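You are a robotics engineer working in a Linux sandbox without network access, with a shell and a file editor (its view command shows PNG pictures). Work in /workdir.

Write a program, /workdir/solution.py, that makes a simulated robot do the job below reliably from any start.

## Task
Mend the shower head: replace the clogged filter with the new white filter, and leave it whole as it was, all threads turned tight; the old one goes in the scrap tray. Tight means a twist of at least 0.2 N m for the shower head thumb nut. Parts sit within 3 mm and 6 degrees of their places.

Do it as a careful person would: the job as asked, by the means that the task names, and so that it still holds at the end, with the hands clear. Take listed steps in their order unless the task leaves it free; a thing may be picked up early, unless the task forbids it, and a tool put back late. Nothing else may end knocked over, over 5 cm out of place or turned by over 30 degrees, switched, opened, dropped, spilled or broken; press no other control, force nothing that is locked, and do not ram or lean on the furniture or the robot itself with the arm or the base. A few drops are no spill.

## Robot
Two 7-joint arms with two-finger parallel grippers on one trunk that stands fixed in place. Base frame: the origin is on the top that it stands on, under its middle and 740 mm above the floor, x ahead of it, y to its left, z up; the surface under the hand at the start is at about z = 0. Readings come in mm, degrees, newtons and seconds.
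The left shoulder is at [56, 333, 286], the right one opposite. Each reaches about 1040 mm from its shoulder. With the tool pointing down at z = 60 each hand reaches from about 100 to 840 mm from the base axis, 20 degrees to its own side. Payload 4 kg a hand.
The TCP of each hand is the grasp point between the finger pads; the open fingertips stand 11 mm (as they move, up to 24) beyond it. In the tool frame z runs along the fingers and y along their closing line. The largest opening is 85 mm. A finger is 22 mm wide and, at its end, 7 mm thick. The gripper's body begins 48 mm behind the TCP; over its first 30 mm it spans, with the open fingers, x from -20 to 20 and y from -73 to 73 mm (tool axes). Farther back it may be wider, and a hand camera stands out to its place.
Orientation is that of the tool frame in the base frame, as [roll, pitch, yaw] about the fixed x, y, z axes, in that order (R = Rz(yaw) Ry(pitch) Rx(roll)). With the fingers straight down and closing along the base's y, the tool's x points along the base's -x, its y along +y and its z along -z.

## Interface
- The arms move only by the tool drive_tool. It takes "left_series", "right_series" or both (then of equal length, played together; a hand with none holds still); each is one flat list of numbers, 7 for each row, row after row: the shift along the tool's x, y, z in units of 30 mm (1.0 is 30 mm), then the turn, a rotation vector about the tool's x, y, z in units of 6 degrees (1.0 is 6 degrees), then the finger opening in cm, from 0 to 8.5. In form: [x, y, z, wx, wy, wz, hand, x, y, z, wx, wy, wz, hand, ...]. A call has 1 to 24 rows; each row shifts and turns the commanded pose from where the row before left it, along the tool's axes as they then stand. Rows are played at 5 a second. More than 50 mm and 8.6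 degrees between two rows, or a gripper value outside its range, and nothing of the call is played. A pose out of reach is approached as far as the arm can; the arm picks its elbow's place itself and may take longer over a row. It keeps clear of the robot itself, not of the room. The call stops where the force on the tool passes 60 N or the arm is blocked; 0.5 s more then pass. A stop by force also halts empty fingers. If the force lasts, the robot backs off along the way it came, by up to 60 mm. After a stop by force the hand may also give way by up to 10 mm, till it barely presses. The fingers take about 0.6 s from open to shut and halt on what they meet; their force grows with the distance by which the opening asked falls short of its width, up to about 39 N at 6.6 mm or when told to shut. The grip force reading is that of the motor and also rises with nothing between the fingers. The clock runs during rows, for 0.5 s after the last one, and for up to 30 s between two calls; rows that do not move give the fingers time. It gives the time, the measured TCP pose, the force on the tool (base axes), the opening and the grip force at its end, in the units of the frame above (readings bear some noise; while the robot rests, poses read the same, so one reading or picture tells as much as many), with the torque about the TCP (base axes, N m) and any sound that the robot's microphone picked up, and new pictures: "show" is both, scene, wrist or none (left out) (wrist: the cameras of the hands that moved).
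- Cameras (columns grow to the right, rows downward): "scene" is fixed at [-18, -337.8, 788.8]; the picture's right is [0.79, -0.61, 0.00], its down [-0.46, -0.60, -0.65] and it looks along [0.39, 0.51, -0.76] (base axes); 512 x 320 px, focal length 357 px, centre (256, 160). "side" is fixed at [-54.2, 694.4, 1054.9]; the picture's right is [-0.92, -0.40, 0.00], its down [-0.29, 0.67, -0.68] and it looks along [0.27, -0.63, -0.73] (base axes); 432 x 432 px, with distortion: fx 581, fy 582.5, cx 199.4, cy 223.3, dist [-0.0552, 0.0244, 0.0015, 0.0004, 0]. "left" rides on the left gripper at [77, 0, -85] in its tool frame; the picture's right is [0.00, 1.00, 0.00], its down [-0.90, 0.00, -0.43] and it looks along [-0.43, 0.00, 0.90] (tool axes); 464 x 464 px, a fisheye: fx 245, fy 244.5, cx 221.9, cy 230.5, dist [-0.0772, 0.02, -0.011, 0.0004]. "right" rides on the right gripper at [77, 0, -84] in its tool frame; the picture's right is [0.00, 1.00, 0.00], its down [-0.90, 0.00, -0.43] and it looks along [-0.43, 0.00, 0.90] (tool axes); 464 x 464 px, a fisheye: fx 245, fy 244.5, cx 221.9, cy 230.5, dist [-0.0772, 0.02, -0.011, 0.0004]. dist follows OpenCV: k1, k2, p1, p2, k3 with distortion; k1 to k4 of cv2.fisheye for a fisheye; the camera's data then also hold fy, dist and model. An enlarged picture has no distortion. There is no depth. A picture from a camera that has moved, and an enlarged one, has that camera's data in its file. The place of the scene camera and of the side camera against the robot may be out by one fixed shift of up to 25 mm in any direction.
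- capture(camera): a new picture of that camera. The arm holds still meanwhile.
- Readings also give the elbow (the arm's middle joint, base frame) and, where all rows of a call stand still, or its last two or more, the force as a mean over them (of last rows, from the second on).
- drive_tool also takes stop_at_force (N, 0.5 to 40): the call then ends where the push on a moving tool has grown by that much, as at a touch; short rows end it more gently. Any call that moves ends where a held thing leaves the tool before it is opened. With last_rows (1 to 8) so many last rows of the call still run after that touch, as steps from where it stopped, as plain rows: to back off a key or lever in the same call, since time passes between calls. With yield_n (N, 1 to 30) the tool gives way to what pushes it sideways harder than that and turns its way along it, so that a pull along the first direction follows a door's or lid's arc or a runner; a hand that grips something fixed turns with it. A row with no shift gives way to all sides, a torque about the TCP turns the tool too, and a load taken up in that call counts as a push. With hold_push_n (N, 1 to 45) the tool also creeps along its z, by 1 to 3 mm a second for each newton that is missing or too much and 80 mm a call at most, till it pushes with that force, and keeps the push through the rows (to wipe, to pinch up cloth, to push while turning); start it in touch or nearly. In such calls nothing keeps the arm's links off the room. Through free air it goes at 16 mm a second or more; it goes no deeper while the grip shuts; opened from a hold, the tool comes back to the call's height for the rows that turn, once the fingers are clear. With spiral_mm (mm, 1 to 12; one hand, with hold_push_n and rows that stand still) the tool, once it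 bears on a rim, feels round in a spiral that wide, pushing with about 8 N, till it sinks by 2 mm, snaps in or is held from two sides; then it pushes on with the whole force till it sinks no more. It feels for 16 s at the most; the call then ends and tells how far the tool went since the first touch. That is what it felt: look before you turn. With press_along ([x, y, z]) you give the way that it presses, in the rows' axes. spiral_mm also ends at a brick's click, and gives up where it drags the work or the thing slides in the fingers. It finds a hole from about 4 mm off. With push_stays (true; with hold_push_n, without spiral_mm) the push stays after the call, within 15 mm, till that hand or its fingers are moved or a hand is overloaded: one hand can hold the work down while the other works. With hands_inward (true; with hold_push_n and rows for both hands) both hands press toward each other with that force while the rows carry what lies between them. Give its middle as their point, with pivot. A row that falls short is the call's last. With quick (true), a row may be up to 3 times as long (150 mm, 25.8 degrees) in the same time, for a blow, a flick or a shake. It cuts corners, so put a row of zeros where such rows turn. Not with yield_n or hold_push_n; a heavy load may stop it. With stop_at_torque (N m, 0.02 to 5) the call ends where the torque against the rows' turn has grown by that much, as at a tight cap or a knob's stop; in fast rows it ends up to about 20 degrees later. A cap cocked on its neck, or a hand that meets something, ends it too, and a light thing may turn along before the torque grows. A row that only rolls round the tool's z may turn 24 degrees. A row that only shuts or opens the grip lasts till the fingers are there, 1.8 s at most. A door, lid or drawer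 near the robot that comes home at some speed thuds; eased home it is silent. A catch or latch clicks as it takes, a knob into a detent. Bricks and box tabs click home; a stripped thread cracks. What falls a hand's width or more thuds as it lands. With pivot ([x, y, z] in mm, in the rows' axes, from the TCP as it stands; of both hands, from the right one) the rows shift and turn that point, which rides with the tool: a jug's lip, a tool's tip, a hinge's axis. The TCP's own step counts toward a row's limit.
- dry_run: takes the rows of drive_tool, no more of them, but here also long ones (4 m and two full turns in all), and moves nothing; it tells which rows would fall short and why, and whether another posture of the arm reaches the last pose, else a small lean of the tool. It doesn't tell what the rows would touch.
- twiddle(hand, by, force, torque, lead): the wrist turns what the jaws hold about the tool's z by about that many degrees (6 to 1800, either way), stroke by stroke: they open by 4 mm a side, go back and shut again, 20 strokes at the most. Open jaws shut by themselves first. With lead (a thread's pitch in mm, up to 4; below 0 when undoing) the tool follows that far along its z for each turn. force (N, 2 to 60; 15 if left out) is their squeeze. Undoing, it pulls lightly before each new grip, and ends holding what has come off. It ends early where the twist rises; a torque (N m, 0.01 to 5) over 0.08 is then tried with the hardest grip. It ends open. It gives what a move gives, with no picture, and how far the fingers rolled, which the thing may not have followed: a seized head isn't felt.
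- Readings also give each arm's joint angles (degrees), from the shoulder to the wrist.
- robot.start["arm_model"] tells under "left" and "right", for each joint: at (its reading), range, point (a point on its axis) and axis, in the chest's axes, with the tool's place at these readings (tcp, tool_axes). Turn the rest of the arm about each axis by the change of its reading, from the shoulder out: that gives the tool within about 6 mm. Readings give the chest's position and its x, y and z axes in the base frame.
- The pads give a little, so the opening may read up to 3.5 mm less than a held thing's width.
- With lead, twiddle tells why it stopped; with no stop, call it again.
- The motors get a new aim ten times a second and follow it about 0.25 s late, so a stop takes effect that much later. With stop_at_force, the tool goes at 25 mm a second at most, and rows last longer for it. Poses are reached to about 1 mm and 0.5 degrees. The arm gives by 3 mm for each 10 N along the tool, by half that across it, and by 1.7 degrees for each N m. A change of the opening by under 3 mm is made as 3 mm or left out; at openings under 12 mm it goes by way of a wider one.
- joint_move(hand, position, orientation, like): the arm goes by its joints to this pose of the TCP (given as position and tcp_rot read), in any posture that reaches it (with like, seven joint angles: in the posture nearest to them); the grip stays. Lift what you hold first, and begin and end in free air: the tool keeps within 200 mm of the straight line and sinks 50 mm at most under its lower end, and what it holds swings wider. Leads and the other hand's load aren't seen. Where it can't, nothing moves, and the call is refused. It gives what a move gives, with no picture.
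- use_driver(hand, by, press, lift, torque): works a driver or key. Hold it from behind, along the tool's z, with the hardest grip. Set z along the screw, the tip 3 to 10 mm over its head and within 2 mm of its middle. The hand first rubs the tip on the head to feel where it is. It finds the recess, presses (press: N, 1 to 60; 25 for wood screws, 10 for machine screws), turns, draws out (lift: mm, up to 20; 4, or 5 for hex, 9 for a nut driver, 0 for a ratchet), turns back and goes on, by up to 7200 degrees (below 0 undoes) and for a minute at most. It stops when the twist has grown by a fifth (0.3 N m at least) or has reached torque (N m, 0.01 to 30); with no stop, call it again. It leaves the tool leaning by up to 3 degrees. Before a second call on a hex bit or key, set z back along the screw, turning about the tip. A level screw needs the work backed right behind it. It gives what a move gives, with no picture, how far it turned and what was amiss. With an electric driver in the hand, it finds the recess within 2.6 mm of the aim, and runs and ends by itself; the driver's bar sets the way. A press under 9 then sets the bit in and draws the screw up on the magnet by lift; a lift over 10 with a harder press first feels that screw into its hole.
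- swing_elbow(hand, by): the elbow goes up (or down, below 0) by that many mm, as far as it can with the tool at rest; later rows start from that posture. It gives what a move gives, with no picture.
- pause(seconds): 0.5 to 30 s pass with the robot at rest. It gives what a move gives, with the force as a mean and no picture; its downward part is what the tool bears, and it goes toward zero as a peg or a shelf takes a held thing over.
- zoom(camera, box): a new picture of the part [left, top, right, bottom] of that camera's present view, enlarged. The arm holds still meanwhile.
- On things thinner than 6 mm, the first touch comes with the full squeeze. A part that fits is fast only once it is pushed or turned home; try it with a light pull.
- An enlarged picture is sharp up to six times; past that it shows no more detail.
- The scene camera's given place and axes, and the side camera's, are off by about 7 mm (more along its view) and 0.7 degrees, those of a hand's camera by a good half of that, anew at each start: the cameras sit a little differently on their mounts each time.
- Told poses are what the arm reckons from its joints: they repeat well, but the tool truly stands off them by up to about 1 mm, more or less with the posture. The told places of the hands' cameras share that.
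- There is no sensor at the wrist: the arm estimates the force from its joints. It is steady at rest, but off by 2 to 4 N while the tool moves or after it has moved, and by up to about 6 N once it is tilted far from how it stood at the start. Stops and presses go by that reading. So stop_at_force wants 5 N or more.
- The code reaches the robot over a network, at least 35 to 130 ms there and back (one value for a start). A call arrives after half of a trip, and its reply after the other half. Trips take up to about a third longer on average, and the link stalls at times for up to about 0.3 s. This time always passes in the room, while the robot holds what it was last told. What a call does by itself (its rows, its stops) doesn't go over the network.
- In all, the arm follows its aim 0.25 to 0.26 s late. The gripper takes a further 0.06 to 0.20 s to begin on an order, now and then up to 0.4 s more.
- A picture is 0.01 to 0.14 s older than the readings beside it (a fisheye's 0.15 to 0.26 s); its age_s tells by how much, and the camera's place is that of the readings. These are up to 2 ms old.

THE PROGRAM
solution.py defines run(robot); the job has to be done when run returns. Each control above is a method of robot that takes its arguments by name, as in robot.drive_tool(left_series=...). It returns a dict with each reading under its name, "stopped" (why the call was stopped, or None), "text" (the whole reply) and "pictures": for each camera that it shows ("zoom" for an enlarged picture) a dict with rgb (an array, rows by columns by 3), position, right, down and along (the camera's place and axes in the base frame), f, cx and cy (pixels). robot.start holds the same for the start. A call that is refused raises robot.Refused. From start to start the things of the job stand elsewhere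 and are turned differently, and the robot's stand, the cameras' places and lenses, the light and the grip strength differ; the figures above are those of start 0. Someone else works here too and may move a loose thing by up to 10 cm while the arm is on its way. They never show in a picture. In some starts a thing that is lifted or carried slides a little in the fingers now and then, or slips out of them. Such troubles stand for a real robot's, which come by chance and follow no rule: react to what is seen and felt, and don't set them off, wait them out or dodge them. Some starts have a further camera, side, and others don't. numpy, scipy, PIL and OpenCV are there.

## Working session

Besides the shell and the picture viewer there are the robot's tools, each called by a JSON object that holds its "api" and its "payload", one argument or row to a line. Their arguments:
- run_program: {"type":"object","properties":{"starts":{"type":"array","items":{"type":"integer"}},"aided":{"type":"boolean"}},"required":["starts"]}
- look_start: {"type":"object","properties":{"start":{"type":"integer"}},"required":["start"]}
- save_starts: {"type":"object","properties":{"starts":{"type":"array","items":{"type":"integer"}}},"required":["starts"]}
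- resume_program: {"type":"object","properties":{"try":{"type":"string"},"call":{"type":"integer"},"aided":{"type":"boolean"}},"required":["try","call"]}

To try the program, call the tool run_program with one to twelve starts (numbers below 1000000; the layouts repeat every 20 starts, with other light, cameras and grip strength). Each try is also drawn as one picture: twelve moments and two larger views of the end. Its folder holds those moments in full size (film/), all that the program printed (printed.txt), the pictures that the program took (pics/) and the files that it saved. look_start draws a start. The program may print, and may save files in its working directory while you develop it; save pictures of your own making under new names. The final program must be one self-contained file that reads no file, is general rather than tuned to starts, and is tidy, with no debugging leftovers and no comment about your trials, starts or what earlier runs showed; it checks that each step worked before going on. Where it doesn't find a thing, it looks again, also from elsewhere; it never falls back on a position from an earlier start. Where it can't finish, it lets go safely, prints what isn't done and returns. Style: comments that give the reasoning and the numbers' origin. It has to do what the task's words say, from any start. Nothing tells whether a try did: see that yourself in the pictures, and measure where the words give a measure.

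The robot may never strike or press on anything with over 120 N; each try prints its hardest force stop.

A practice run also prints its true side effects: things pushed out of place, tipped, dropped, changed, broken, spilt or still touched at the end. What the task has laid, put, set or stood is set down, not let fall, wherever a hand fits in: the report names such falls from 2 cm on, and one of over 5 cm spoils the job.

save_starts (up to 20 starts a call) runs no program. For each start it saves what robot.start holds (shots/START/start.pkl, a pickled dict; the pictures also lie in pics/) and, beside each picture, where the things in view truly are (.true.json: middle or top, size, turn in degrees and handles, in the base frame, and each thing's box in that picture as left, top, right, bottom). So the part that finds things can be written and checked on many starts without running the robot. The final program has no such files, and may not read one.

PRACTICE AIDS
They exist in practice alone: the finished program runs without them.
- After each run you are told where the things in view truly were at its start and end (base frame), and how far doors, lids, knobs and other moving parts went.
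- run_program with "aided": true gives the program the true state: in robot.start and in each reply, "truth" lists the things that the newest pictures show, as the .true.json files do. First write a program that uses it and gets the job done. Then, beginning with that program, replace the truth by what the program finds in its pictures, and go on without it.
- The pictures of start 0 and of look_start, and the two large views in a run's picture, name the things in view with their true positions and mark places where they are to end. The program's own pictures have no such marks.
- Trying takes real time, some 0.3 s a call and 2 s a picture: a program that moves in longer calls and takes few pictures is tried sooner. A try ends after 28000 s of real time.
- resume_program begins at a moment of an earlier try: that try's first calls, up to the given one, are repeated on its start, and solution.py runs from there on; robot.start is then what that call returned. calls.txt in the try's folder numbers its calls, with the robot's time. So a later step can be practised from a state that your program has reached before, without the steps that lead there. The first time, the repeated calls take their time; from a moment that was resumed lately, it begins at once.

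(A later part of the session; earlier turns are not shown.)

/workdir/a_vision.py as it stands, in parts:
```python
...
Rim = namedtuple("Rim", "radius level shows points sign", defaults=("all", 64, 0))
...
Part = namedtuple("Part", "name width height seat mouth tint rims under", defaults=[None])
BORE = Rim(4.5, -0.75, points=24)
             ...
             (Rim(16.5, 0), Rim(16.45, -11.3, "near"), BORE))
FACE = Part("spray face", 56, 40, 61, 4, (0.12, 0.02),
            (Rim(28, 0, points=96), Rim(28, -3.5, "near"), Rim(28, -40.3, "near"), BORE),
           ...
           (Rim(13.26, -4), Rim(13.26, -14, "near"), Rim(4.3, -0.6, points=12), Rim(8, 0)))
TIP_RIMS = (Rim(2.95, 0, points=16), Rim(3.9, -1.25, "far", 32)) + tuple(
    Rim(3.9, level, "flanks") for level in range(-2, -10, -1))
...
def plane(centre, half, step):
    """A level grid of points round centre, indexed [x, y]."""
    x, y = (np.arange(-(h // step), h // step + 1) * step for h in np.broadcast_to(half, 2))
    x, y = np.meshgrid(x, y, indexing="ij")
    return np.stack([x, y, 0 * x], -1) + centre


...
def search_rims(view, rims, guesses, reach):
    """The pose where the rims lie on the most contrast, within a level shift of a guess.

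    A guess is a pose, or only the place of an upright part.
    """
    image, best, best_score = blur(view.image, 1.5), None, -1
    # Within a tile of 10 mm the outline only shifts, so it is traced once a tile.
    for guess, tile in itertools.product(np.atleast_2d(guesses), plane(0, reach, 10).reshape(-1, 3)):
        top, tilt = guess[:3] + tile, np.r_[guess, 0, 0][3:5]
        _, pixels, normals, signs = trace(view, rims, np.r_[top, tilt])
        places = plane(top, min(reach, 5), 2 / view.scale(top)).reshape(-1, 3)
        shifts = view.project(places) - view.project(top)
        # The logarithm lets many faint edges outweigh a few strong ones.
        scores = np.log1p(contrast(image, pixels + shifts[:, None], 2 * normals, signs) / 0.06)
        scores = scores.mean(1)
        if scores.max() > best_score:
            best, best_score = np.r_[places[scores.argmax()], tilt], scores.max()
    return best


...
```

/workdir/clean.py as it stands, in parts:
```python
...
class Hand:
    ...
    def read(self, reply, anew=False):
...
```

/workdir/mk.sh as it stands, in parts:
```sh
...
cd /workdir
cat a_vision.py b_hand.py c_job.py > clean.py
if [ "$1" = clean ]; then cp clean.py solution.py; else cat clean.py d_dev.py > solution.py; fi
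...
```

```bash
cd /workdir && cat c_job.py
```

```text
# ------------------------------------------------------------------------- job
TRAVEL = 170.0   # at this height of the TCP the tallest held part clears the head by 13 mm
SURVEY = 330.0   # from here the hand camera sees the whole mat
SHOULDER = np.array([56.0, 333.0])   # the left one; the right one is opposite
FOLDED = 240.0   # low down, the elbow's range lets the hand come this near to the shoulder
NUT_YAWS = (-150.0, 90.0)   # the wrist's free range over the head
TRIAL_LIFT = 8.0   # about half the depth of the holder's socket
STROKE = PITCH * 240 / 360  # the nut's way in one such stroke
# Yaw and pitch in which a toppled part is taken and left: a quarter turn apart, and as far
# as the camera and the wrist can dip toward the mat.
TIPPING = (-90.0, -30.0), (-90.0, 60.0)


def grasp_height(part, foot):
    """The TCP's height with the tips 2 mm over the part's foot, or 18 mm down a tall one."""
    return foot + max(2, part.height - 18) + fingertips(part.width)


def pinch_place(centre, width, axes):
    """The TCP's place with the fingers' ends, at their lower corner, 9 mm under centre."""
    end = axes @ [-16 * axes[2, 0], 0, fingertips(width)]
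    return np.r_[centre[:2], max(centre[2] - 9, MAT_TOP + 3)] - end


def column(xy, radius, top):
    """Points on an upright cylinder's side."""
    angles = np.linspace(0, 2 * np.pi, int(radius) + 4, endpoint=False)
    return np.concatenate([circle(radius, angles, z) + [*xy, 0] for z in np.arange(top, 0, -10)])


class Job:
    def __init__(self, robot):
        self.robot, self.hand = robot, Hand(robot, "left")
        self.mount = np.zeros(6)
        self.mat = self.mat_tint = self.head = self.tray = self.posture = None
        self.places = {}   # the middle of each part's top face where it was last at rest
        self.blocked = []  # spots where setting a part down has failed
        self.held = None   # the part in the fingers
        self.hold = None   # the middle of its top face from the TCP, in the tool's axes

    def steps(self):
        yield "find the head, the tray and the white filter", self.prepare
        for part in (NUT, FACE, WHEEL, LIMITER):
            yield f"take off the {part.name}", partial(self.bring, part, self.park)
        yield "lay the clogged filter in the scrap tray", partial(self.bring, OLD, self.scrap)
        for part in (NEW, LIMITER, WHEEL, FACE):
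            yield f"put on the {part.name}", partial(self.bring, part, self.stack)
        yield "screw the thumb nut tight", partial(self.bring, NUT, self.fasten)
        yield "check the head and the tray", self.review

    # ---- looking

    def capture(self, side="left"):
        mount = self.mount if side == "left" else np.zeros(6)
        return View(self.robot.capture(camera=side)["pictures"][side], mount)

    def look(self, points, radius):
        """An enlarged picture of everything within radius of these points."""
        camera = self.hand.camera(self.mount)
        ring = circle(radius, np.arange(12) * np.pi / 6)
        pixels = camera.project(np.atleast_2d(points)[:, None] + ring).reshape(-1, 2)
        size = camera.told["rgb"].shape[0]
        side = int(min(np.ptp(pixels, axis=0).max() + 2, size))
        left, top = np.clip((pixels.min(0) + pixels.max(0) - side) / 2, 0, size - side)
        box = [int(left), int(top), int(left) + side, int(top) + side]
        return View(self.robot.zoom(camera="left", box=box)["pictures"]["zoom"], self.mount)

    def see(self, part, tops, reach):
        """The part's pose if its top face is within reach of one of these places, else None."""
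        tops = np.atleast_2d(tops)
        view = self.look(np.r_[tops, tops - [0, 0, part.height]], part.width / 2 + reach + 4)
        pose, support = fit_rims(view, part.rims, search_rims(view, part.rims, tops, reach))
        # A true fit finds over 0.6 of its edges even with the stud and fingers in the way.
        # Between the fingers a sheen washes the colour out, but there the part is known.
        known = part is self.held or has_colour(view, part, pose, self.mat_tint)
        return pose if support > 0.55 and known else None

    def along_stud(self, lowest, highest):
        return [np.r_[self.head, z] for z in np.arange(lowest, highest + 1, 2)]

    def body_is_down(self):
        """Whether the body has stayed in its holder and not come up with the filter."""
        tops = self.along_stud(PLATE_TOP, PLATE_TOP + 14)
        view = self.look(tops, 34)
        pose, _ = fit_rims(view, PLATE_RIMS, search_rims(view, PLATE_RIMS, tops, 1.5))
        return pose[2] < PLATE_TOP + 3

    def face_is_down(self):
        """Whether the spray face is seen to have stayed down and not come up with the nut."""
        halfway = np.r_[self.head, seated_top(FACE) + TRIAL_LIFT / 2]
        jets = find_jets(self.look(halfway, 40), halfway)
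        return jets is not None and jets_level(jets) < halfway[2] - 0.5

    def on_stud(self, top):
        return np.linalg.norm(top[:2] - self.head) < 5 and top[2] > PLATE_TOP

    def surveys(self):
        """Wide pictures from several sides, so that nothing stays hidden behind the head."""
        for x, y in ((-30, -60), (-30, -260), (-30, 160), (70, 0)):
            self.travel(self.mat[:2] + [x, y], z=SURVEY)
            yield self.capture()

    def guesses(self, part):
        """Where to look for a part, the likeliest first, and how far round."""
        on_stud = self.along_stud(seated_top(part), STUD_TOP + part.mouth), 3
        last = self.places.get(part)
        if last is not None:
            yield on_stud if self.on_stud(last) else ([last], 15)
        for view in self.surveys():
            middle = self.mat + [0, 0, part.height]
            for top in likely_places(view, part, middle, MAT_SIZE / 2 + 20, self.mat_tint)[:3]:
                if np.linalg.norm(top[:2] - SHOULDER) > FOLDED:
                    yield [top], 15
            yield on_stud

    def locate(self, part):
        """Find the part and end with the hand over it; returns the middle of its top face."""
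        for tops, reach in self.guesses(part):
            self.travel(tops[0][:2])
            pose = self.see(part, tops, reach)
            if pose is not None:
                self.places[part] = pose[:3]
                return pose[:3]
        raise Mishap(f"the {part.name} is not to be seen")

    def locate_tray(self):
        """Look afresh, since it is loose: from near its last place first, then from above."""
        def views():
            if self.tray is not None:
                self.travel(self.tray[0] - [45, 0])   # so that the fingers hide none of it
                yield self.capture()
            yield from self.surveys()

        for view in views():
            tray = find_tray(view, self.mat, MAT_SIZE / 2 + 100, self.mat_tint)
            if tray is not None:
                self.tray = tray
                return
        raise Mishap("the scrap tray is not to be seen")

    def prepare(self):
        right = Hand(self.robot, "right")
        views = [View(self.robot.start["pictures"][side], self.mount) for side in ("left", "right")]
        for _ in range(3):
            self.mat = find_mat(views)
            if self.mat is not None:
                break
            for hand in (self.hand, right):
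                hand.move(hand.aim + [0, 0, 60])
            views = [self.capture(side) for side in ("left", "right")]
        else:
            raise Mishap("the work mat is not to be seen")

        # The right hand swings about its shoulder to beyond the mat's end, out of the way.
        aside = np.array([450, self.mat[1] - 500, 350])
        old, new = (complex(*(point[:2] - SHOULDER * [1, -1])) for point in (right.aim, aside))
        right.do(right.line(aside, yaw=right.yaw + np.angle(new / old, deg=True)))
        self.take_posture()
        self.find_head()
        self.places = {part: np.r_[self.head, seated_top(part)]
                       for part in (OLD, LIMITER, WHEEL, FACE, NUT)}
        self.locate_tray()
        self.locate(NEW)   # nothing comes apart before the new filter is known to be there

    def find_head(self):
        """Find the brass nut amid the ring of jets, and calibrate the camera on that ring."""
        for view in self.surveys():
            points = plane(self.mat, MAT_SIZE / 2 - 20, 10)
            self.mat_tint = np.median(view.sample(points)[view.covers(points)], 0)[1:]
            level = np.r_[self.mat[:2], seated_top(FACE)]
            for near in likely_places(view, NUT, level, MAT_SIZE / 2, self.mat_tint)[:3]:
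                jets = find_jets(self.look(near, 50), near)
                if jets is not None and self.calibrate_on(jets):
                    return
        raise Mishap("the shower head is not to be seen")

    def calibrate_on(self, first):
        # Turning the wrist parts the camera's shift from the head's place; changing the
        # height parts its tilt from its shift.
        sightings, centre = [first], first.centre
        for x, z, yaw in ((-35, 210, 0), (0, 160, 90), (0, 160, -150), (0, 160, -60), (0, 145, 0)):
            self.travel(centre[:2] + [x, 0], yaw, z=z)
            jets = find_jets(self.look(centre, 42), centre)
            if jets is not None:
                sightings.append(jets)
                centre = np.mean([jets.centre for jets in sightings[1:]], 0)
        if len(sightings) < 5:
            return False
        mount, head, error = calibrate(sightings)
        if error < 0.6:   # the arm's own poses scatter by about 0.3 mm
            self.mount, self.head = mount, head
        return error < 0.6

    # ---- getting about

    def take_posture(self):
        """Go high over the mat, always with the same joint angles, for the elbow wanders.

        With the camera on the far side the wrist can turn both ways over the head.
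        """
        hand = self.hand
        hand.play(hand.line(np.r_[hand.aim[:2], SURVEY]))
        like = {"like": self.posture} if self.posture else {}
        above = [float(self.mat[0] - 30), float(self.mat[1] - 60), SURVEY]
        reply = self.robot.joint_move(hand="left", position=above, orientation=[180, 0, 0], **like)
        hand.read(reply, anew=True)
        self.posture = self.posture or reply["left_joint angles"]

    def travel(self, xy, yaw=0.0, pitch=0.0, z=TRAVEL):
        """Up, round, across and down."""
        hand = self.hand
        level = max(z, TRAVEL)
        rows = hand.line(np.r_[hand.aim[:2], level], 25) if hand.aim[2] < level - 1 else []
        if hand.pitch and yaw != hand.yaw:
            rows += hand.line(hand.aim, pitch=0)
        hand.go(rows + hand.roll(yaw) + hand.line(np.r_[xy, level], pitch=pitch))
        if z < level:
            hand.move_to_level(z)

    def obstacles(self, but):
        """Points on all that stands about."""
        holder = plane(np.r_[self.head, HOLDER_TOP], HOLDER_WIDTH / 2, 5)
        things = [column(self.head, FACE.width / 2, PLATE_TOP), column(self.head, 4, STUD_TOP)]
        things += [column(top[:2], part.width / 2, top[2])
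                   for part, top in self.places.items() if part is not but]
        things += [column(spot[:2], 10, MAT_TOP) for spot in self.blocked]
        middle, bearing = self.tray
        grid = plane([0, 0, 0], 10, 1)
        rim = grid[abs(grid).max(-1) == 10] * [*TRAY_SIZE / 20, 0] @ rotation([0, 0, bearing]).T
        # The leaflet leans back by 36 degrees from just behind the mat's far edge.
        leaflet = plane([0, 0, 0], (130, 240), 10) @ rotation([0, 54, 0])
        things += [holder, rim + [*middle, TRAY_RIM],
                   leaflet + self.mat + [MAT_SIZE[0] / 2 + 76, 0, 96]]
        return np.concatenate([points.reshape(-1, 3) for points in things])

    def free_spot(self, part, stances=((0, 0),)):
        """The spot on the mat nearest to the head with room for the hand at each yaw and pitch."""
        obstacles = self.obstacles(part)
        spots = plane(self.mat, MAT_SIZE / 2 - 50, 10).reshape(-1, 3)
        # The half of the mat without the tray comes first.
        side = np.sign(self.head[1] - self.tray[0][1])
        cost = np.linalg.norm(spots[:, :2] - self.head - [40, 100 * side], axis=1)
        for spot in spots[np.argsort(cost)]:
            room = np.linalg.norm(obstacles[:, :2] - spot[:2], axis=1).min()
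            # It has to stay within reach even if someone moves it by 10 cm.
            if room > 65 and np.linalg.norm(spot[:2] - SHOULDER) > FOLDED + 100 and all(
                    clearance(obstacles, pinch_place(spot, part.width, axes), axes, part.width) > 15
                    for axes in itertools.starmap(tool_axes, stances)):
                return spot
        raise Mishap("there is no room on the mat")

    # ---- taking and leaving

    def bring(self, part, deliver):
        """Fetch the part and deliver it; after a mishap, free the hand and begin again."""
        for attempts_left in reversed(range(6)):
            try:
                self.fetch(part)
                return deliver()
            except Mishap as mishap:
                if not attempts_left:
                    raise
                print(f"Trying the {part.name} again: {mishap}")
                self.let_go()
                self.take_posture()

    def holding(self):
        """The jaws are told 13 mm less than a part's width, so it keeps them well open."""
        return self.held is not None and self.hand.width > self.hand.opening + 6

    def held_top(self):
        return self.hand.at + self.hand.axes @ self.hold

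    def level_for(self, top):
        """The TCP's height at which the held part's top face is at that height."""
        return top + self.hold[2]

    def inspect(self):
        """See how the part sits in the fingers now, for it may have slid."""
        if not self.holding():
            raise Mishap("it is not in the fingers")
        pose = self.see(self.held, self.held_top() + np.outer(range(-6, 5, 2), [0, 0, 1]), 5)
        if pose is None:
            raise Mishap("it has shifted in the fingers")
        self.hold = self.hand.axes.T @ (pose[:3] - self.hand.at)
        return pose

    def fetch(self, part):
        hand = self.hand
        top = self.locate(part)
        foot, yaw = top[2] - part.height, 0
        if self.on_stud(top):
            foot = part.seat if foot < part.seat + 2 else foot
        else:
            # Turns of 30 degrees keep the wheel's vanes and the nut's flats as they were.
            obstacles, foot = self.obstacles(part), max(foot, MAT_TOP)
            tcp = np.r_[top[:2], grasp_height(part, foot)]
            yaw = max(range(-120, 91, 30), key=lambda yaw: min(
                clearance(obstacles, tcp, tool_axes(yaw), part.width), 15) - abs(yaw) / 100)
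        level = grasp_height(part, foot)
        hand.go(hand.fingers(part.width + 18) + hand.roll(yaw))
        hand.move(np.r_[top[:2], level + max(30, part.height)])
        top = self.see(part, top, 6)   # a last look, from near
        if top is None:
            raise Mishap("it has been moved")
        hand.move(np.r_[top[:2], level], 5)
        hand.settle(np.r_[top[:2], level])
        self.shut_on(part, foot)
        if self.on_stud(top):
            self.draw_off()
        else:
            hand.move_to_level(level + 15, 8)
        self.inspect()

    def shut_on(self, part, foot):
        hand = self.hand
        hand.do(hand.fingers(part.width - 13))
        self.held, self.hold = part, np.array([0, 0, hand.at[2] - foot - part.height])
        if abs(hand.width - part.width) > 4.5:   # the pads give by 3.5 mm at most
            raise Mishap("the fingers did not close on it")

    def draw_off(self):
        """Bring the gripped part up clear of the stud."""
        if self.held is NUT:
            self.unscrew()
        elif self.held in (OLD, NEW):
            self.twist_off()
        self.hand.move_to_level(self.level_for(STUD_TOP + 8 + self.held.height), 8)

    def twist_off(self):
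        """The filter grips the stud harder than the loose body weighs, so a straight pull
        would lift the body out of its holder. Twisting turns that friction sideways."""
        hand = self.hand
        hand.do(hand.roll(-45, step=12))
        for _ in range(16):
            lifted = not self.body_is_down()
            if not lifted and self.held_top()[2] - self.held.height > STUD_TOP - 5:
                return
            # A lifted body sinks back under twisting alone; its socket is 17 mm deep.
            rise = 0 if lifted else 4
            hand.do(hand.roll(45, rise, 12) + hand.roll(-45, rise, 12))
        hand.press(self.level_for(seated_top(self.held)), step=4)
        raise Mishap("it does not come off the stud")

    def release(self):
        hand = self.hand
        if self.holding():
            self.places[self.held] = self.held_top()
        opening = self.held.width + 12 if self.held else hand.opening
        self.held = None
        hand.do(hand.fingers(opening))
        hand.move_to_level(max(hand.aim[2], TRAVEL), 20)

    def set_down(self, spot, yaw=0.0):
        """Lower the held part till it bears on the surface at spot, and let it go there."""
        hand, height = self.hand, self.held.height
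        self.travel(spot[:2] - (tool_axes(yaw) @ self.hold)[:2], yaw)
        self.blocked.append(spot)   # till it has proved free
        hand.move_to_level(self.level_for(spot[2] + height + 10))
        hand.press(self.level_for(spot[2] + height - 2), step=3)
        if not self.holding():
            raise Mishap("it is not in the fingers")
        if self.held_top()[2] > spot[2] + height + 6:
            raise Mishap("something is in the way")
        self.blocked.pop()
        self.release()

    def park(self):
        part = self.held
        self.set_down(self.free_spot(part))
        self.locate(part)

    def let_go(self):
        """Free the hand: a part on the stud stays there, any other is set down on the mat."""
        for _ in range(3):
            if not self.holding():
                break
            top = self.held_top()
            if self.on_stud(top) and top[2] - self.held.mouth < STUD_TOP - 1.5:
                break
            with contextlib.suppress(Mishap):
                return self.set_down(self.free_spot(self.held))
        self.release()

    def in_tray(self):
        self.locate_tray()
        middle, bearing = self.tray
        offset = (self.locate(OLD)[:2] - middle) @ rotation([0, 0, bearing])[:2, :2]
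        return np.all(abs(offset) < TRAY_SIZE / 2 - 15)

    def scrap(self):
        self.locate_tray()
        self.inspect()
        middle, bearing = self.tray
        self.set_down(np.r_[middle, TRAY_FLOOR], (bearing + 90) % 180 - 90)   # jaws lengthwise
        if not self.in_tray():
            raise Mishap("it is not in the tray")

    # ---- standing a fallen part up

    def shift(self, part, centre, width, take, leave, spot):
        """Pinch a part across that width and lay it at spot; take and leave are yaw and pitch."""
        hand = self.hand
        tcp = pinch_place(centre, width, tool_axes(*take))
        self.travel(tcp[:2], *take)
        hand.do(hand.fingers(width + 18))
        hand.move(tcp)
        hand.do(hand.fingers(max(width - 13, 0)))
        within = hand.axes.T @ (centre - hand.at)
        self.held, self.hold = part, within - [0, 0, part.height / 2]
        if not self.holding():
            raise Mishap("the fingers did not close on it")
        goal = spot - tool_axes(*leave) @ within
        self.travel(goal[:2], *leave)
        # Whether the part or a finger comes down first, it is within this reach of the centre.
        hand.move_to_level(goal[2] + np.hypot(part.width, part.height) / 2 + 8)
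        hand.press(goal[2] + part.height / 2 - 2, step=3)
        self.release()
        self.places[part] = spot + [0, 0, part.height]

    # ---- building up

    def find_tip(self, offset):
        """The stud's tip, seen past the held part; the body has a millimetre of play."""
        self.travel(self.head + offset)
        guess = np.r_[self.head, STUD_TOP]
        view = self.look(guess, 16)
        pose, support = fit_rims(view, TIP_RIMS, search_rims(view, TIP_RIMS, guess, 4), firm=30)
        return pose[:3] if support > 0.5 else None

    def bring_over(self, tip):
        """Put the mouth of the held part's bore right over the tip, at the present height."""
        pose = self.inspect()
        # A bore of 9.1 mm on a stud of 8 binds at about 5 degrees.
        if np.hypot(*pose[3:]) > 3.5:
            raise Mishap("it sits askew in the fingers")
        mouth = posed(np.array([0, 0, -self.held.mouth]), pose)
        self.hand.settle(self.hand.at + np.r_[(tip - mouth)[:2], 0])

    def enter(self):
        """Lead the held part's bore onto the stud."""
        hand, part = self.hand, self.held
        for offset in ([-35, 0], [-25, 0], [-45, 10], [-35, -10]):
            tip = self.find_tip(offset)
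            if tip is None:
                continue
            self.bring_over(tip)
            hand.move_to_level(self.level_for(STUD_TOP + 6 + part.height), 8)
            hand.press(self.level_for(STUD_TOP + 5 + part.mouth), step=8)
            self.bring_over(tip)
            hand.press(self.level_for(STUD_TOP - 7 + part.mouth))
            # The nut meets its thread 3 mm down the tip; a miss ends on top of the tip.
            if self.held_top()[2] - part.mouth < STUD_TOP - 1.5:
                return
        raise Mishap("it does not go onto the stud")

    def seated(self, part):
        top = self.locate(part)
        return self.on_stud(top) and abs(top[2] - seated_top(part)) < 2

    def stack(self):
        hand, part = self.hand, self.held
        self.enter()
        # The filter is a push fit and gets up to 25 N; the others slide.
        hand.press(self.level_for(seated_top(part) - 2), step=5, give=8 if part is NEW else 2.5)
        hand.move_to_level(hand.at[2] - 0.5)   # ease off, or the hand would sink as it opens
        self.release()
        if not self.seated(part):
            raise Mishap("it is not down on its seat")

    # ---- the nut

    def take_nut(self, foot, yaw):
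        hand = self.hand
        self.held = None
        hand.do(hand.fingers(NUT.width + 9) + hand.roll(yaw)
                + hand.line(np.r_[self.head, grasp_height(NUT, foot)]))
        self.shut_on(NUT, foot)

    def unscrew(self):
        """Turn the nut off, stroke by stroke.

        A nut that is off its thread may topple from opening jaws, so near the thread's end
        a trial lift comes before each new grip. The loose head is too light to be felt.
        """
        hand = self.hand
        for _ in range(20):
            hand.do(hand.roll(NUT_YAWS[1], STROKE))
            foot = max(self.inspect()[2] - NUT.height, NUT.seat)
            if foot > THREAD_START - 2:
                hand.move_to_level(hand.aim[2] + TRIAL_LIFT, 3)
                if self.face_is_down():
                    return
                hand.move_to_level(hand.aim[2] - TRIAL_LIFT, 3)
            self.take_nut(foot, NUT_YAWS[0])
        raise Mishap("it does not come off the thread")

    def fasten(self):
        hand = self.hand
        self.enter()
        # A little back first, so that the nut lies square in the thread's start.
        hand.do(hand.roll(NUT_YAWS[1]))
        for stroke in range(16):
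            # Going down a little faster than the thread keeps about 2 N on the nut.
            hand.play(hand.roll(NUT_YAWS[0], -STROKE - 0.6) + hand.wait(), stop_at_torque=0.35)
            foot = self.inspect()[2] - NUT.height
            if foot < NUT.seat + 1.6:
                return self.tighten()
            if stroke == 5 and foot > THREAD_START - 1.5:
                break
            self.take_nut(foot, NUT_YAWS[1])
        raise Mishap("it does not run down the thread")

    def bears_twist(self):
        """Whether the nut stands a twist that is safely over the 0.2 N m asked for.

        The wrist's torque estimate wanders by 0.2 N m as the arm moves. But when the jaws
        open the arm stays put, so the drop in the reading is what the nut really bore.
        """
        hand = self.hand
        self.take_nut(NUT.seat + 0.5, 30)
        slack = hand.twist
        # The first 6 degrees only take up the holder's play. The jaws slip over the nut's
        # eight corners and bite on its flats, which come round twice in 90 degrees.
        for yaw in range(22, -70, -2):
            hand.do(hand.roll(yaw, step=4) + hand.wait())
            loaded = hand.twist
            if loaded - slack > 0.35:
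                hand.do(hand.fingers(NUT.width + 9) + hand.wait(2))
                slack = hand.twist
                if loaded - slack > 0.3:
                    return True   # and no new grip, for shutting on a corner turns it back
                self.shut_on(NUT, NUT.seat + 0.5)
        return False

    def tighten(self):
        self.places[NUT] = np.r_[self.head, seated_top(NUT)]
        for _ in range(4):
            self.take_nut(NUT.seat + 0.5, 30)
            reply = self.robot.twiddle(hand="left", by=720, torque=0.35, lead=PITCH)
            self.hand.read(reply, anew=True)
            if self.bears_twist():
                self.release()
                if not self.seated(NUT):
                    raise Mishap("it is tight before it is home")
                return
        raise Mishap("it does not get tight")

    def review(self):
        self.take_posture()
        if not self.in_tray():
            self.bring(OLD, self.scrap)
        self.travel(self.head - [0, 60], z=SURVEY)


def run(robot):
    job = Job(robot)
    steps = list(job.steps())
    for done, (_, step) in enumerate(steps):
        try:
            step()
        except (Mishap, robot.Refused) as trouble:
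            print(f"Stopped: {trouble}")
            try:
                job.let_go()
            except (Mishap, robot.Refused) as more:
                print(f"The hand could not be freed: {more}")
            print("Not done: " + "; ".join(name for name, _ in steps[done:]))
            return
    print("Done: the white filter is in, the nut is tight and the clogged filter is in the tray.")
```

```bash
cd /workdir && cat d_dev.py mock.py mkres.py e_drop.py e_tip.py p17.py
```

```text
# ======================= DEV ONLY
import pickle, traceback
np.set_printoptions(suppress=True, precision=2, linewidth=220)
DEV = dict(log=[], rep=None, n=0)
import builtins
def print(*a):
    with open('log.txt', 'a') as f: builtins.print(*a, file=f)
    if str(a[0]).startswith(('Trying', 'Stopped', 'Not done', 'Done', 'The hand')): builtins.print('#%d' % DEV['n'], *a)
def _short(rep, only=None):
    out = []
    for t in rep.get('truth') or []:
        if 'centre' in t and not any(k in t['name'] for k in ('leaflet', 'board')):
            out.append('%s %s z%s tilt%s' % (t['name'].replace('shower head ', ''), t['centre'][:2], t['foot_top_z'], t['tilt']))
    return ' | '.join(out)
class Spy:
    def __init__(s, robot): s._r = robot
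    def __getattr__(s, name):
        f = getattr(s._r, name)
        if name not in ('drive_tool', 'zoom', 'capture', 'twiddle', 'joint_move', 'pause', 'swing_elbow'): return f
        def call(**kw):
            rep = f(**kw); DEV['n'] += 1; DEV['rep'] = rep
            if name in ('zoom', 'capture'):
                pic = dict(list(rep['pictures'].values())[0]); pic['png'] = cv2.imencode('.jpg', pic.pop('rgb')[..., ::-1], [cv2.IMWRITE_JPEG_QUALITY, 97])[1].tobytes()
                job = DEV['job']
                DEV['log'].append(dict(n=DEV['n'], pic=pic, truth=rep.get('truth'), mount=job.mount, tint=job.mat_tint, head=job.head, mat=job.mat, posture=job.posture, at=job.hand.at, axes=job.hand.axes, tag=[f.name for f in traceback.extract_stack()[-5:-1]], fits=[]))
                s_ = _short(rep)
                if s_ and s_ != DEV.get('last'): print('      truth:', s_)
                DEV['last'] = s_
            else:
                extra = [l for l in rep['text'].split('\n') if l and not l.startswith(('left_', 'right_', 'chest', 'clock', 'left joints allow', 'right joints allow'))]
                who = [f.name for f in traceback.extract_stack()[:-1] if f.name not in ('play', 'do', 'go', 'move', 'move_to_level', 'call')][-2:]
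                print('  #%d t%.0f %s at %s aim %s yaw %.0f w %.1f g %.0f F %s Mz %.2f %s %s' % (DEV['n'], rep['clock'], '>'.join(who), rep['left_position'], DEV['job'].hand.aim, rep['left_tcp_rot'][2], rep['left_width'], rep['left_grip_force'], rep['left_contact_force'], rep['left_moment'][2], ('STOP ' + rep['stopped']) if rep['stopped'] else '', extra if extra else ''), ('q %s' % np.round(rep['left_joint angles']).astype(int)) if who[-1] in ('travel', 'take_posture') else '')
            return rep
        return call
_fit, _cal, _run, _col = fit_rims, calibrate, run, has_colour
def fit_rims(view, rims, top, firm=0.1):
    pose, support = _fit(view, rims, top, firm)
    name = [p.name.replace('white ', '') for p in MATT + SHINY if p.rims == rims] or ['tip' if rims == TIP_RIMS else 'plate']
    print('    fit[%d] %s %s sup %.2f' % (len(DEV['log']) - 1, name[-1], pose, support))
    DEV['log'][-1]['fits'].append((name[-1], pose, support))
    return pose, support
def has_colour(view, part, pose, tint):
    ok = _col(view, part, pose, tint)
    if not ok: print('    colour fails', part.name)
    return ok
_lev = jets_level
def jets_level(j):
    z = _lev(j); print('    jets %.1f (%d)' % (z, len(j.angles))); return z
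def calibrate(s):
    r = _cal(s); print('    cal', len(s), [len(j.angles) for j in s], r); return r
_Job = Job
class Job(_Job):
    def __init__(s, robot):
        super().__init__(robot); DEV['job'] = s
    def steps(s):
        for name, step in super().steps():
            def f(name=name, step=step):
                print('=====', name, 'call', DEV['n']); step()
                pickle.dump(DEV['log'], open('log.pkl', 'wb'))
            yield name, f
def run(robot):
    try: _run(Spy(robot))
    finally: pickle.dump(DEV['log'], open('log.pkl', 'wb'))
"""Kinematic mock: checks row limits and the program's logic, with vision replaced by the model's truth."""
import sys,pickle,json,glob,numpy as np
from scipy.spatial.transform import Rotation as Rot
import clean as S
np.set_printoptions(suppress=True,precision=1)
class Refused(Exception): pass
class R:
    Refused=Refused
    def __init__(s,i):
        s.start=pickle.load(open(f'shots/{i}/start.pkl','rb'));T={}
        for f in glob.glob(f'shots/{i}/pics/*.true.json'):
            for t in json.load(open(f))['things']:
                if 'centre' in t: T[t['name']]=np.array(t['centre'])
        s.H=T['shower head thumb nut'][:2];s.tray=T['scrap tray'][:2]
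        s.top={p:np.r_[s.H,S.seated_top(p)] for p in S.MATT+S.SHINY};s.top[S.NEW]=T['white filter']+[0,0,6]
        s.p={k:np.array(s.start[k+'_position']) for k in('left','right')};s.at=dict(s.p)
        s.R={k:Rot.from_euler('xyz',s.start[k+'_tcp_rot'],degrees=True).as_matrix() for k in s.p}
        s.w=85.;s.held=None;s.t=0;s.n=0;s.pics=0;s.M=0
    def rep(s,stopped=None):
        d=dict(stopped=stopped,clock=s.t,text='')
        for k in s.p:
            d[k+'_position']=list(s.at[k].round(1));d[k+'_tcp_rot']=list(Rot.from_matrix(s.R[k]).as_euler('xyz',degrees=True).round(1))
            d[k+'_width']=s.held.width-.5 if s.held else s.w;d[k+'_moment']=[0,0,s.M if s.held else 0];d[k+'_contact_force']=[0,0,0];d[k+'_grip_force']=0;d[k+'_joint angles']=[0]*7
        return d
    def floor(s,part,xy):
        if np.linalg.norm(xy-s.H)<5: return s.nutfoot if part is S.NUT else part.seat
        return 13 if np.linalg.norm(xy-s.tray)<30 else 9
    nutfoot=101.
    def drive_tool(s,left_series=None,right_series=None,**kw):
        k='left' if left_series else 'right';rows=np.reshape(left_series or right_series,(-1,7));assert 1<=len(rows)<=24;s.n+=1;s.t+=.6
        for r in rows:
            d,w=r[:3]*30,r[3:6]*6;s.t+=.2
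            rollonly=np.hypot(*w[:2])<1e-3 and np.linalg.norm(d)<1.51
            assert np.linalg.norm(d)<=50 and np.linalg.norm(w)<=(24.0001 if rollonly else 8.6) and 0<=r[6]<=8.5,(d,w)
            s.p[k]=s.p[k]+s.R[k]@d;s.R[k]=s.R[k]@Rot.from_rotvec(w,degrees=True).as_matrix();s.at[k]=s.p[k].copy()
            if k=='right':continue
            if abs(s.w-r[6]*10)>1:s.t+=.6
            s.w=r[6]*10
            if s.held and s.w>s.held.width: s.held=None
            if not s.held:
                for p,t in s.top.items():
                    if np.linalg.norm(t[:2]-s.p[k][:2])<6 and abs(S.grasp_height(p,t[2]-p.height)-s.p[k][2])<4 and s.w<p.width: s.held=p;s.off=t-s.p[k]
            else:
                t=s.p[k]+s.off
                if s.held is S.NUT and np.linalg.norm(t[:2]-s.H)<5 and t[2]-14<110.5:
                    s.nutfoot=min(109,s.nutfoot-w[2]/360*1.25);s.M=s.M*(abs(w[2])<.01)
                    if s.nutfoot<101: s.nutfoot=101;s.M=.4
                    if s.nutfoot<109: t[2]=s.nutfoot+14
                t[2]=max(t[2],s.floor(s.held,t[:2])+s.held.height);s.top[s.held]=t;s.at[k]=t-s.off
        return s.rep()
    def joint_move(s,hand,position,orientation,like=None):
        s.p[hand]=np.array(position);s.at[hand]=s.p[hand];s.R[hand]=Rot.from_euler('xyz',orientation,degrees=True).as_matrix();s.t+=9;return s.rep()
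    def twiddle(s,**kw): s.nutfoot=101;s.top[S.NUT][2]=115;s.held=None;s.w=36;s.t+=25;return s.rep('tight')
    def zoom(s,camera,box):
        assert 0<=box[0]<box[2]<=464 and 0<=box[1]<box[3]<=464,box;s.pics+=1
        return dict(pictures=dict(zoom=s.start['pictures']['left']))
    def capture(s,camera): s.pics+=1;return dict(pictures=s.start['pictures'])
def go(i):
    r=R(i)
    def see(job,part,tops,reach):
        tops=np.atleast_2d(tops);job.look(np.r_[tops,tops-[0,0,part.height]],part.width/2+reach+4)
        t=r.top[part];return np.r_[t,0,0] if np.linalg.norm(tops-t,axis=1).min()<reach+2 else None
    def find_head(job):
        next(job.surveys());job.head=r.H;job.mat_tint=np.zeros(2)
        for x,z,yaw in((-35,210,0),(0,160,90),(0,160,-150),(0,160,-60),(0,145,0)): job.travel(r.H+[x,0],yaw,z);job.look(np.r_[r.H,101],42)
    S.Job.face_is_down=lambda job:r.nutfoot>=109
    S.Job.see=see;S.Job.find_head=find_head
    S.find_tray=lambda *a:(r.tray,180.);S.likely_places=lambda v,p,*a:[r.top[p]]
    S.search_rims=lambda v,rims,g,reach:np.atleast_2d(g)[0];S.fit_rims=lambda v,rims,t,firm=0:(np.r_[t,0,0],.9)
    old=S.Job.free_spot
    def fs(job,part): q=old(job,part);spots.append(q[:2]-r.H);return q
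    spots=[];S.Job.free_spot=fs
    S.run(r);S.Job.free_spot=old
    print(i,r.H,'t %.0f calls %d pics %d'%(r.t,r.n,r.pics),spots,{p.name:t[2].round(1) for p,t in r.top.items()} if i==0 else '')
for i in (0,1,5,9,19,3): go(i)
"""mkres.py RUN CALL BODYFILE [k=v ...]: solution.py = dev build + state of RUN at CALL + body(job)."""
import sys,pickle,subprocess,numpy as np
run,call,body=sys.argv[1],int(sys.argv[2]),sys.argv[3]
subprocess.run(['./mk.sh'])
L=pickle.load(open(f'runs/{run}/log.pkl','rb'));e=L[-1]
places={}
for x in L:
    if x['n']<=call or not places:
        for t in x['truth'] or []:
            if 'centre' in t: places[t['name'].replace('shower head ','')]=[*t['centre'][:2],t['foot_top_z'][1]]
posture=e.get('posture')
if posture is None:
    import re
    q=[l for l in open(f'runs/{run}/log.txt') if 'take_posture' in l][1]
    posture=[float(v) for v in re.search(r'q \[(.*?)\]',q)[1].split()]
st=dict(mount=list(map(float,e['mount'])),tint=list(map(float,e['tint'])),head=list(map(float,e['head'])),mat=list(map(float,e['mat'])),places=places,posture=posture)
args={k:eval(v) for k,v in (a.split('=') for a in sys.argv[4:])}
open('solution.py','a').write(f'''

STATE = {st!r}
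ARGS = {args!r}
def truth_of(name):
    for t in DEV['rep'].get('truth') or []:
        if name in t['name'] and 'centre' in t: return t
def run(robot):
    spy = Spy(robot)
    start = dict(robot.pause(seconds=0.5)); start['pictures'] = robot.capture(camera='left')['pictures']
    spy.start = start
    job = Job(spy)
    job.mount, job.mat_tint, job.head, job.mat = (np.array(STATE[k]) for k in ('mount', 'tint', 'head', 'mat'))
    job.posture = STATE['posture']
    job.places = {{p: np.array(STATE['places'][p.name]) for p in MATT + SHINY if p.name in STATE['places']}}
    job.tray = (np.array(STATE['places']['scrap tray'][:2]), 0.0)
    job.hand.opening = min(job.hand.width, 85)
    try: body(job, **ARGS)
    finally: pickle.dump(DEV['log'], open('log.pkl', 'wb'))
'''+open(body).read())
def drop(job, part, rng, lo=18, hi=55):
    hand = job.hand
    job.fetch(part)
    a = rng.uniform(0, 2 * np.pi); d = np.array([np.cos(a), np.sin(a)])
    spot = job.head + d * rng.uniform(lo, hi + part.width / 2 - 15)
    b = rng.uniform(0, 2 * np.pi); v = np.array([np.cos(b), np.sin(b)])
    job.travel(spot - 75 * v)
    rows = hand.line(np.r_[spot - 45 * v, TRAVEL], 31)
    hand.opening = part.width + 12
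    rows += hand.line(np.r_[spot + 45 * v, TRAVEL], 31)
    hand.play(rows + hand.wait(6)); job.held = None
    job.travel(job.head + [-30, 0], z=SURVEY); job.capture()
    t = truth_of(part.name)
    if t is None:
        job.travel(job.head + [60, -100], z=SURVEY); job.capture(); t = truth_of(part.name)
    builtins.print('#%d' % DEV['n'], part.name, 'aimed', (spot - job.head).round(), '->', t and (np.round(t['centre'][:2] - job.head), t['foot_top_z'], 'tilt', t['tilt'], 'yaw', t['yaw']))
    if t is None: return None
    job.places[part] = np.r_[t['centre'][:2], t['foot_top_z'][1]]
    return t
def body(job, seed, names):
    rng = np.random.default_rng(seed)
    for part in [globals()[n] for n in names]:
        for k in range(4):
            try: t = drop(job, part, rng)
            except Mishap as m:
                builtins.print('mishap', m); job.let_go(); break
            if t is None: break
            c = np.array(t['centre'])
            if t['tilt'] > 5 or t['foot_top_z'][0] > 14 or np.linalg.norm(c[:2] - job.head) < 55:
                job.travel(c[:2]); job.look(c, 50)
                job.travel(c[:2], 90); job.look(c, 50)
                break
def shots(job, part, c):
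    job.travel(c[:2]); job.look(c, 120); t = truth_of(part.name)
    c = np.array(t['centre'], float); job.look(c, 45)
    job.travel(c[:2], -90); job.look(c, 45)
    builtins.print('#%d' % DEV['n'], part.name, c, t['foot_top_z'], 'tilt', t['tilt'], 'yaw', t['yaw'])
    job.places[part] = np.r_[c[:2], t['foot_top_z'][1]]
    return c
def body(job, names, turns=4):
    for part in [globals()[n] for n in names]:
        c = job.locate(part) - [0, 0, part.height / 2]
        spot = job.free_spot(part, TIPPING); builtins.print('spot', spot)
        job.shift(part, c, part.width, (0, 0), (-90, 0), spot)
        c = spot + [0, 0, part.height / 2]
        try:
            for k in range(turns):
                job.shift(part, c, part.width, *TIPPING, spot)
                c = shots(job, part, spot + [0, 0, 15])
        except Mishap as m:
            builtins.print('mishap', m); job.let_go(); job.take_posture()
from p8 import *
from p11 import draw
from lm import sheet
import time
def axis_of(pose): return rotation([pose[3],pose[4],0])[:,2]
def plain(part):
    r=part.rims[0].radius;h=10 if part is NUT else part.height
    return with_flanks((Rim(r,0),Rim(r,-h,'near')))
def fallen(part,views,foot):
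    t=time.time()
    c=match(views[0],plain(part),resting_poses(part,foot),15)
    out=[]
    for rims in filter(None,(part.rims,part.under)):
        pose=c.pose;fs=[]
        for v in views[1:]:
            f=match(v,with_flanks(rims),[pose],4);pose=f.pose;fs.append(f)
        out.append((rims,fs))
    return c,out,time.time()-t
if __name__=='__main__':
    rng=np.random.default_rng(0);it=[]
    for run in sys.argv[1].split(','):
        L=[e for e in pickle.load(open(f'runs/{run}/log.pkl','rb')) if e['tag'][-2]=='shots']
        log=open(f'runs/{run}/printed.txt').read()
        for k in range(0,len(L),3):
            import re
            m=re.search(r'#%d (\w+ \w+) '%L[k+2]['n'],log);part=P[m[1]]
            t=[t for e in L[k:k+3] for t in e['truth'] if part.name in t['name']][0]
            vs=[view(e) for e in L[k:k+3]]
            foot=np.r_[t['centre'][:2]+rng.uniform(-9,9,2),9]
            c,out,dt=fallen(part,vs,foot)
            rims,fs=max(out,key=lambda o:sum(f.lead for f in o[1]));pose=fs[-1].pose;a=axis_of(pose)
            print(run[:3],L[k]['n'],'%-14s'%part.name,'tilt',t['tilt'],'coarse %.2f'%c.support,'|',*['%.2f/%d'%(f.support,f.lead) for o in out for f in o[1]],'| err',posed(np.array([0,0,-part.height/2]),pose)-t['centre'],'tilt %.0f'%np.degrees(np.arccos(a[2]*(-1 if rims is part.under else 1))),'b %.0f'%np.degrees(np.arctan2(a[1],a[0])),'%.1fs'%dt)
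            it+=[draw(vs[1],with_flanks(rims),fs[0].pose,str(L[k]['n'])),draw(vs[2],with_flanks(rims),pose,'')]
    if len(sys.argv)>2: sheet([it[2*i+j] for i in eval(sys.argv[2]) for j in(0,1)],'pics/a.png',6,280)
```

```bash
cd /workdir && python3 - <<'EOF'
import re
s=open('a_vision.py').read()
old=s[s.index('FACE = Part('):s.index('TIP_RIMS =')]
new='''CUP = Rim(27.9, 0, points=96), Rim(28, -40.2, "near")
FACE = Part("spray face", 56, 40, 61, 4, (0.12, 0.02), CUP + (Rim(28, -4.5, "near"), BORE),
            CUP + (Rim(28, -35, "near"), Rim(23.7, 0)))
KNURL = Rim(13.26, 0), Rim(13.26, -10.1, "near")
NUT = Part("thumb nut", 27, 14, 101, 14, (0.35, -0.75), KNURL + (Rim(4.3, -0.6, points=12),),
           KNURL + (Rim(5, 4, points=12), Rim(8.4, 4, "near"), Rim(8.5, 0.3, "near")))
'''
s=s.replace(old,new)
s=s.replace('''    for guess, tile in itertools.product(np.atleast_2d(guesses), plane(0, reach, 10).reshape(-1, 3)):
''','''    tiles = plane(0, reach, 10).reshape(-1, 3)
    for guess, tile in itertools.product(np.atleast_2d(guesses), tiles):
''')
open('a_vision.py','w').write(s)
EOF
cat p8.py p11.py lm.py; ls runs | tail -30; ls runs/015* runs/014* | head -40
```

```text
import pickle,sys,glob
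from a_vision import *
np.set_printoptions(suppress=True,precision=2,linewidth=200)
def pic(e):
    p=dict(e['pic']);p['rgb']=cv2.imdecode(np.frombuffer(p.pop('png'),np.uint8),1)[...,::-1];return p
def view(e): return View(pic(e),e['mount'])
def tint(v,part,pose,mt):
    angles = np.linspace(0, 2 * np.pi, 40, endpoint=False)
    rings = [circle(r, angles) for r in np.linspace(6.5, min(part.rims[0].radius, 17) - 1.5, 5)]
    return np.median(v.sample(posed(np.stack(rings), pose)), (0, 1))[1:] - mt
P={p.name:p for p in MATT+SHINY};P['filter']=NEW
if __name__=='__main__':
    st={};fal={}
    for d in sorted(glob.glob('runs/'+sys.argv[1]+'*')):
        for e in pickle.load(open(d+'/log.pkl','rb')):
            for name,pose,sup in e['fits']:
                if name not in P: continue
                best=None
                for t in e['truth'] or []:
                    for nm in ([name] if 'filter' not in name else ['white filter','clogged filter']):
                        if nm in t['name'] and 'centre' in t and np.linalg.norm(np.array(t['centre'][:2])-pose[:2])<4 and abs(t['foot_top_z'][1]-pose[2])<4: best=nm,t
                if best is None: fal.setdefault(name,[]).append(sup);continue
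                where='stud' if np.linalg.norm(pose[:2]-e['head'])<5 and pose[2]<130 else 'mat' if pose[2]<best[1]['foot_top_z'][1]-best[1]['foot_top_z'][0]+16 else 'air'
                st.setdefault((best[0],where,e['tag'][-3]),[]).append(np.r_[tint(view(e),P[best[0]],pose,e['tint']),sup,pose[2]-best[1]['foot_top_z'][1]])
    for k in sorted(st):
        a=np.array(st[k]);print('%-45s'%str(k),len(a),'min',a.min(0),'max',a.max(0))
    for k in fal: print('false',k,np.sort(fal[k])[::-1][:8])
from p8 import *
from lm import sheet
import a_vision as A
def draw(v,rims,pose,tag):
    im=np.clip(v.told['rgb']*1.2,0,255).astype(np.uint8)
    for (u,w) in trace(v,rims,pose)[1]: cv2.circle(im,(int(u*8),int(w*8)),8,(0,255,255),-1,cv2.LINE_AA,3)
    return tag,im
if __name__=='__main__':
    items=[]
    for d in sorted(glob.glob('runs/011*')):
        for e in pickle.load(open(d+'/log.pkl','rb')):
            if 'head_is_lifted' in e['tag'] and 'unscrew' in e['tag']:
                t=[t for t in e['truth'] if 'spray' in t['name']]
                name,pose,sup=e['fits'][0]
                print(d,e['n'],t and t[0]['foot_top_z'][0]+40,pose,round(sup,2))
                if d[-2:] in('12','14') : items.append(draw(view(e),FACE.rims,pose,d[-7:]+' %s'%t[0]['foot_top_z']))
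    sheet(items[:6],'pics/a.png',3,464)
import sys,pickle,numpy as np
from PIL import Image,ImageDraw
def sheet(items,out,cols=6,cell=320):
    rows=(len(items)+cols-1)//cols
    im=Image.new('RGB',(cols*cell,rows*cell))
    for i,(tag,rgb) in enumerate(items):
        a=Image.fromarray(np.asarray(rgb));s=cell/max(a.size);a=a.resize((int(a.width*s),int(a.height*s)),Image.LANCZOS)
        ImageDraw.Draw(a).text((3,3),tag,fill=(255,255,0))
        im.paste(a,((i%cols)*cell,(i//cols)*cell))
    im.save(out)
if __name__=='__main__':
    L=pickle.load(open(sys.argv[1]+'/log.pkl','rb'))
    idx=eval(sys.argv[2]) if len(sys.argv)>2 else range(len(L))
    idx=[i for i in idx if i<len(L)]
    sheet([(f"{i} {L[i]['tag']}",L[i]['pic']['rgb']) for i in idx],'pics/a.png',*[int(a) for a in sys.argv[3:]])
010_start3
010_start5
010_start9
011_start10
011_start11
011_start12
011_start13
011_start14
011_start15
011_start16
011_start2
011_start4
011_start6
011_start7
011_start8
012_start16
013_start20
013_start21
013_start22
013_start23
013_start24
013_start25
013_start26
013_start27
013_start28
013_start29
013_start30
013_start31
014_start20
015_start20
runs/014_start20:
calls.txt
film
film.png
log.pkl
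log.txt
pics
printed.txt
solution.py

runs/015_start20:
calls.txt
film
film.png
log.pkl
log.txt
pics
printed.txt
solution.py
```

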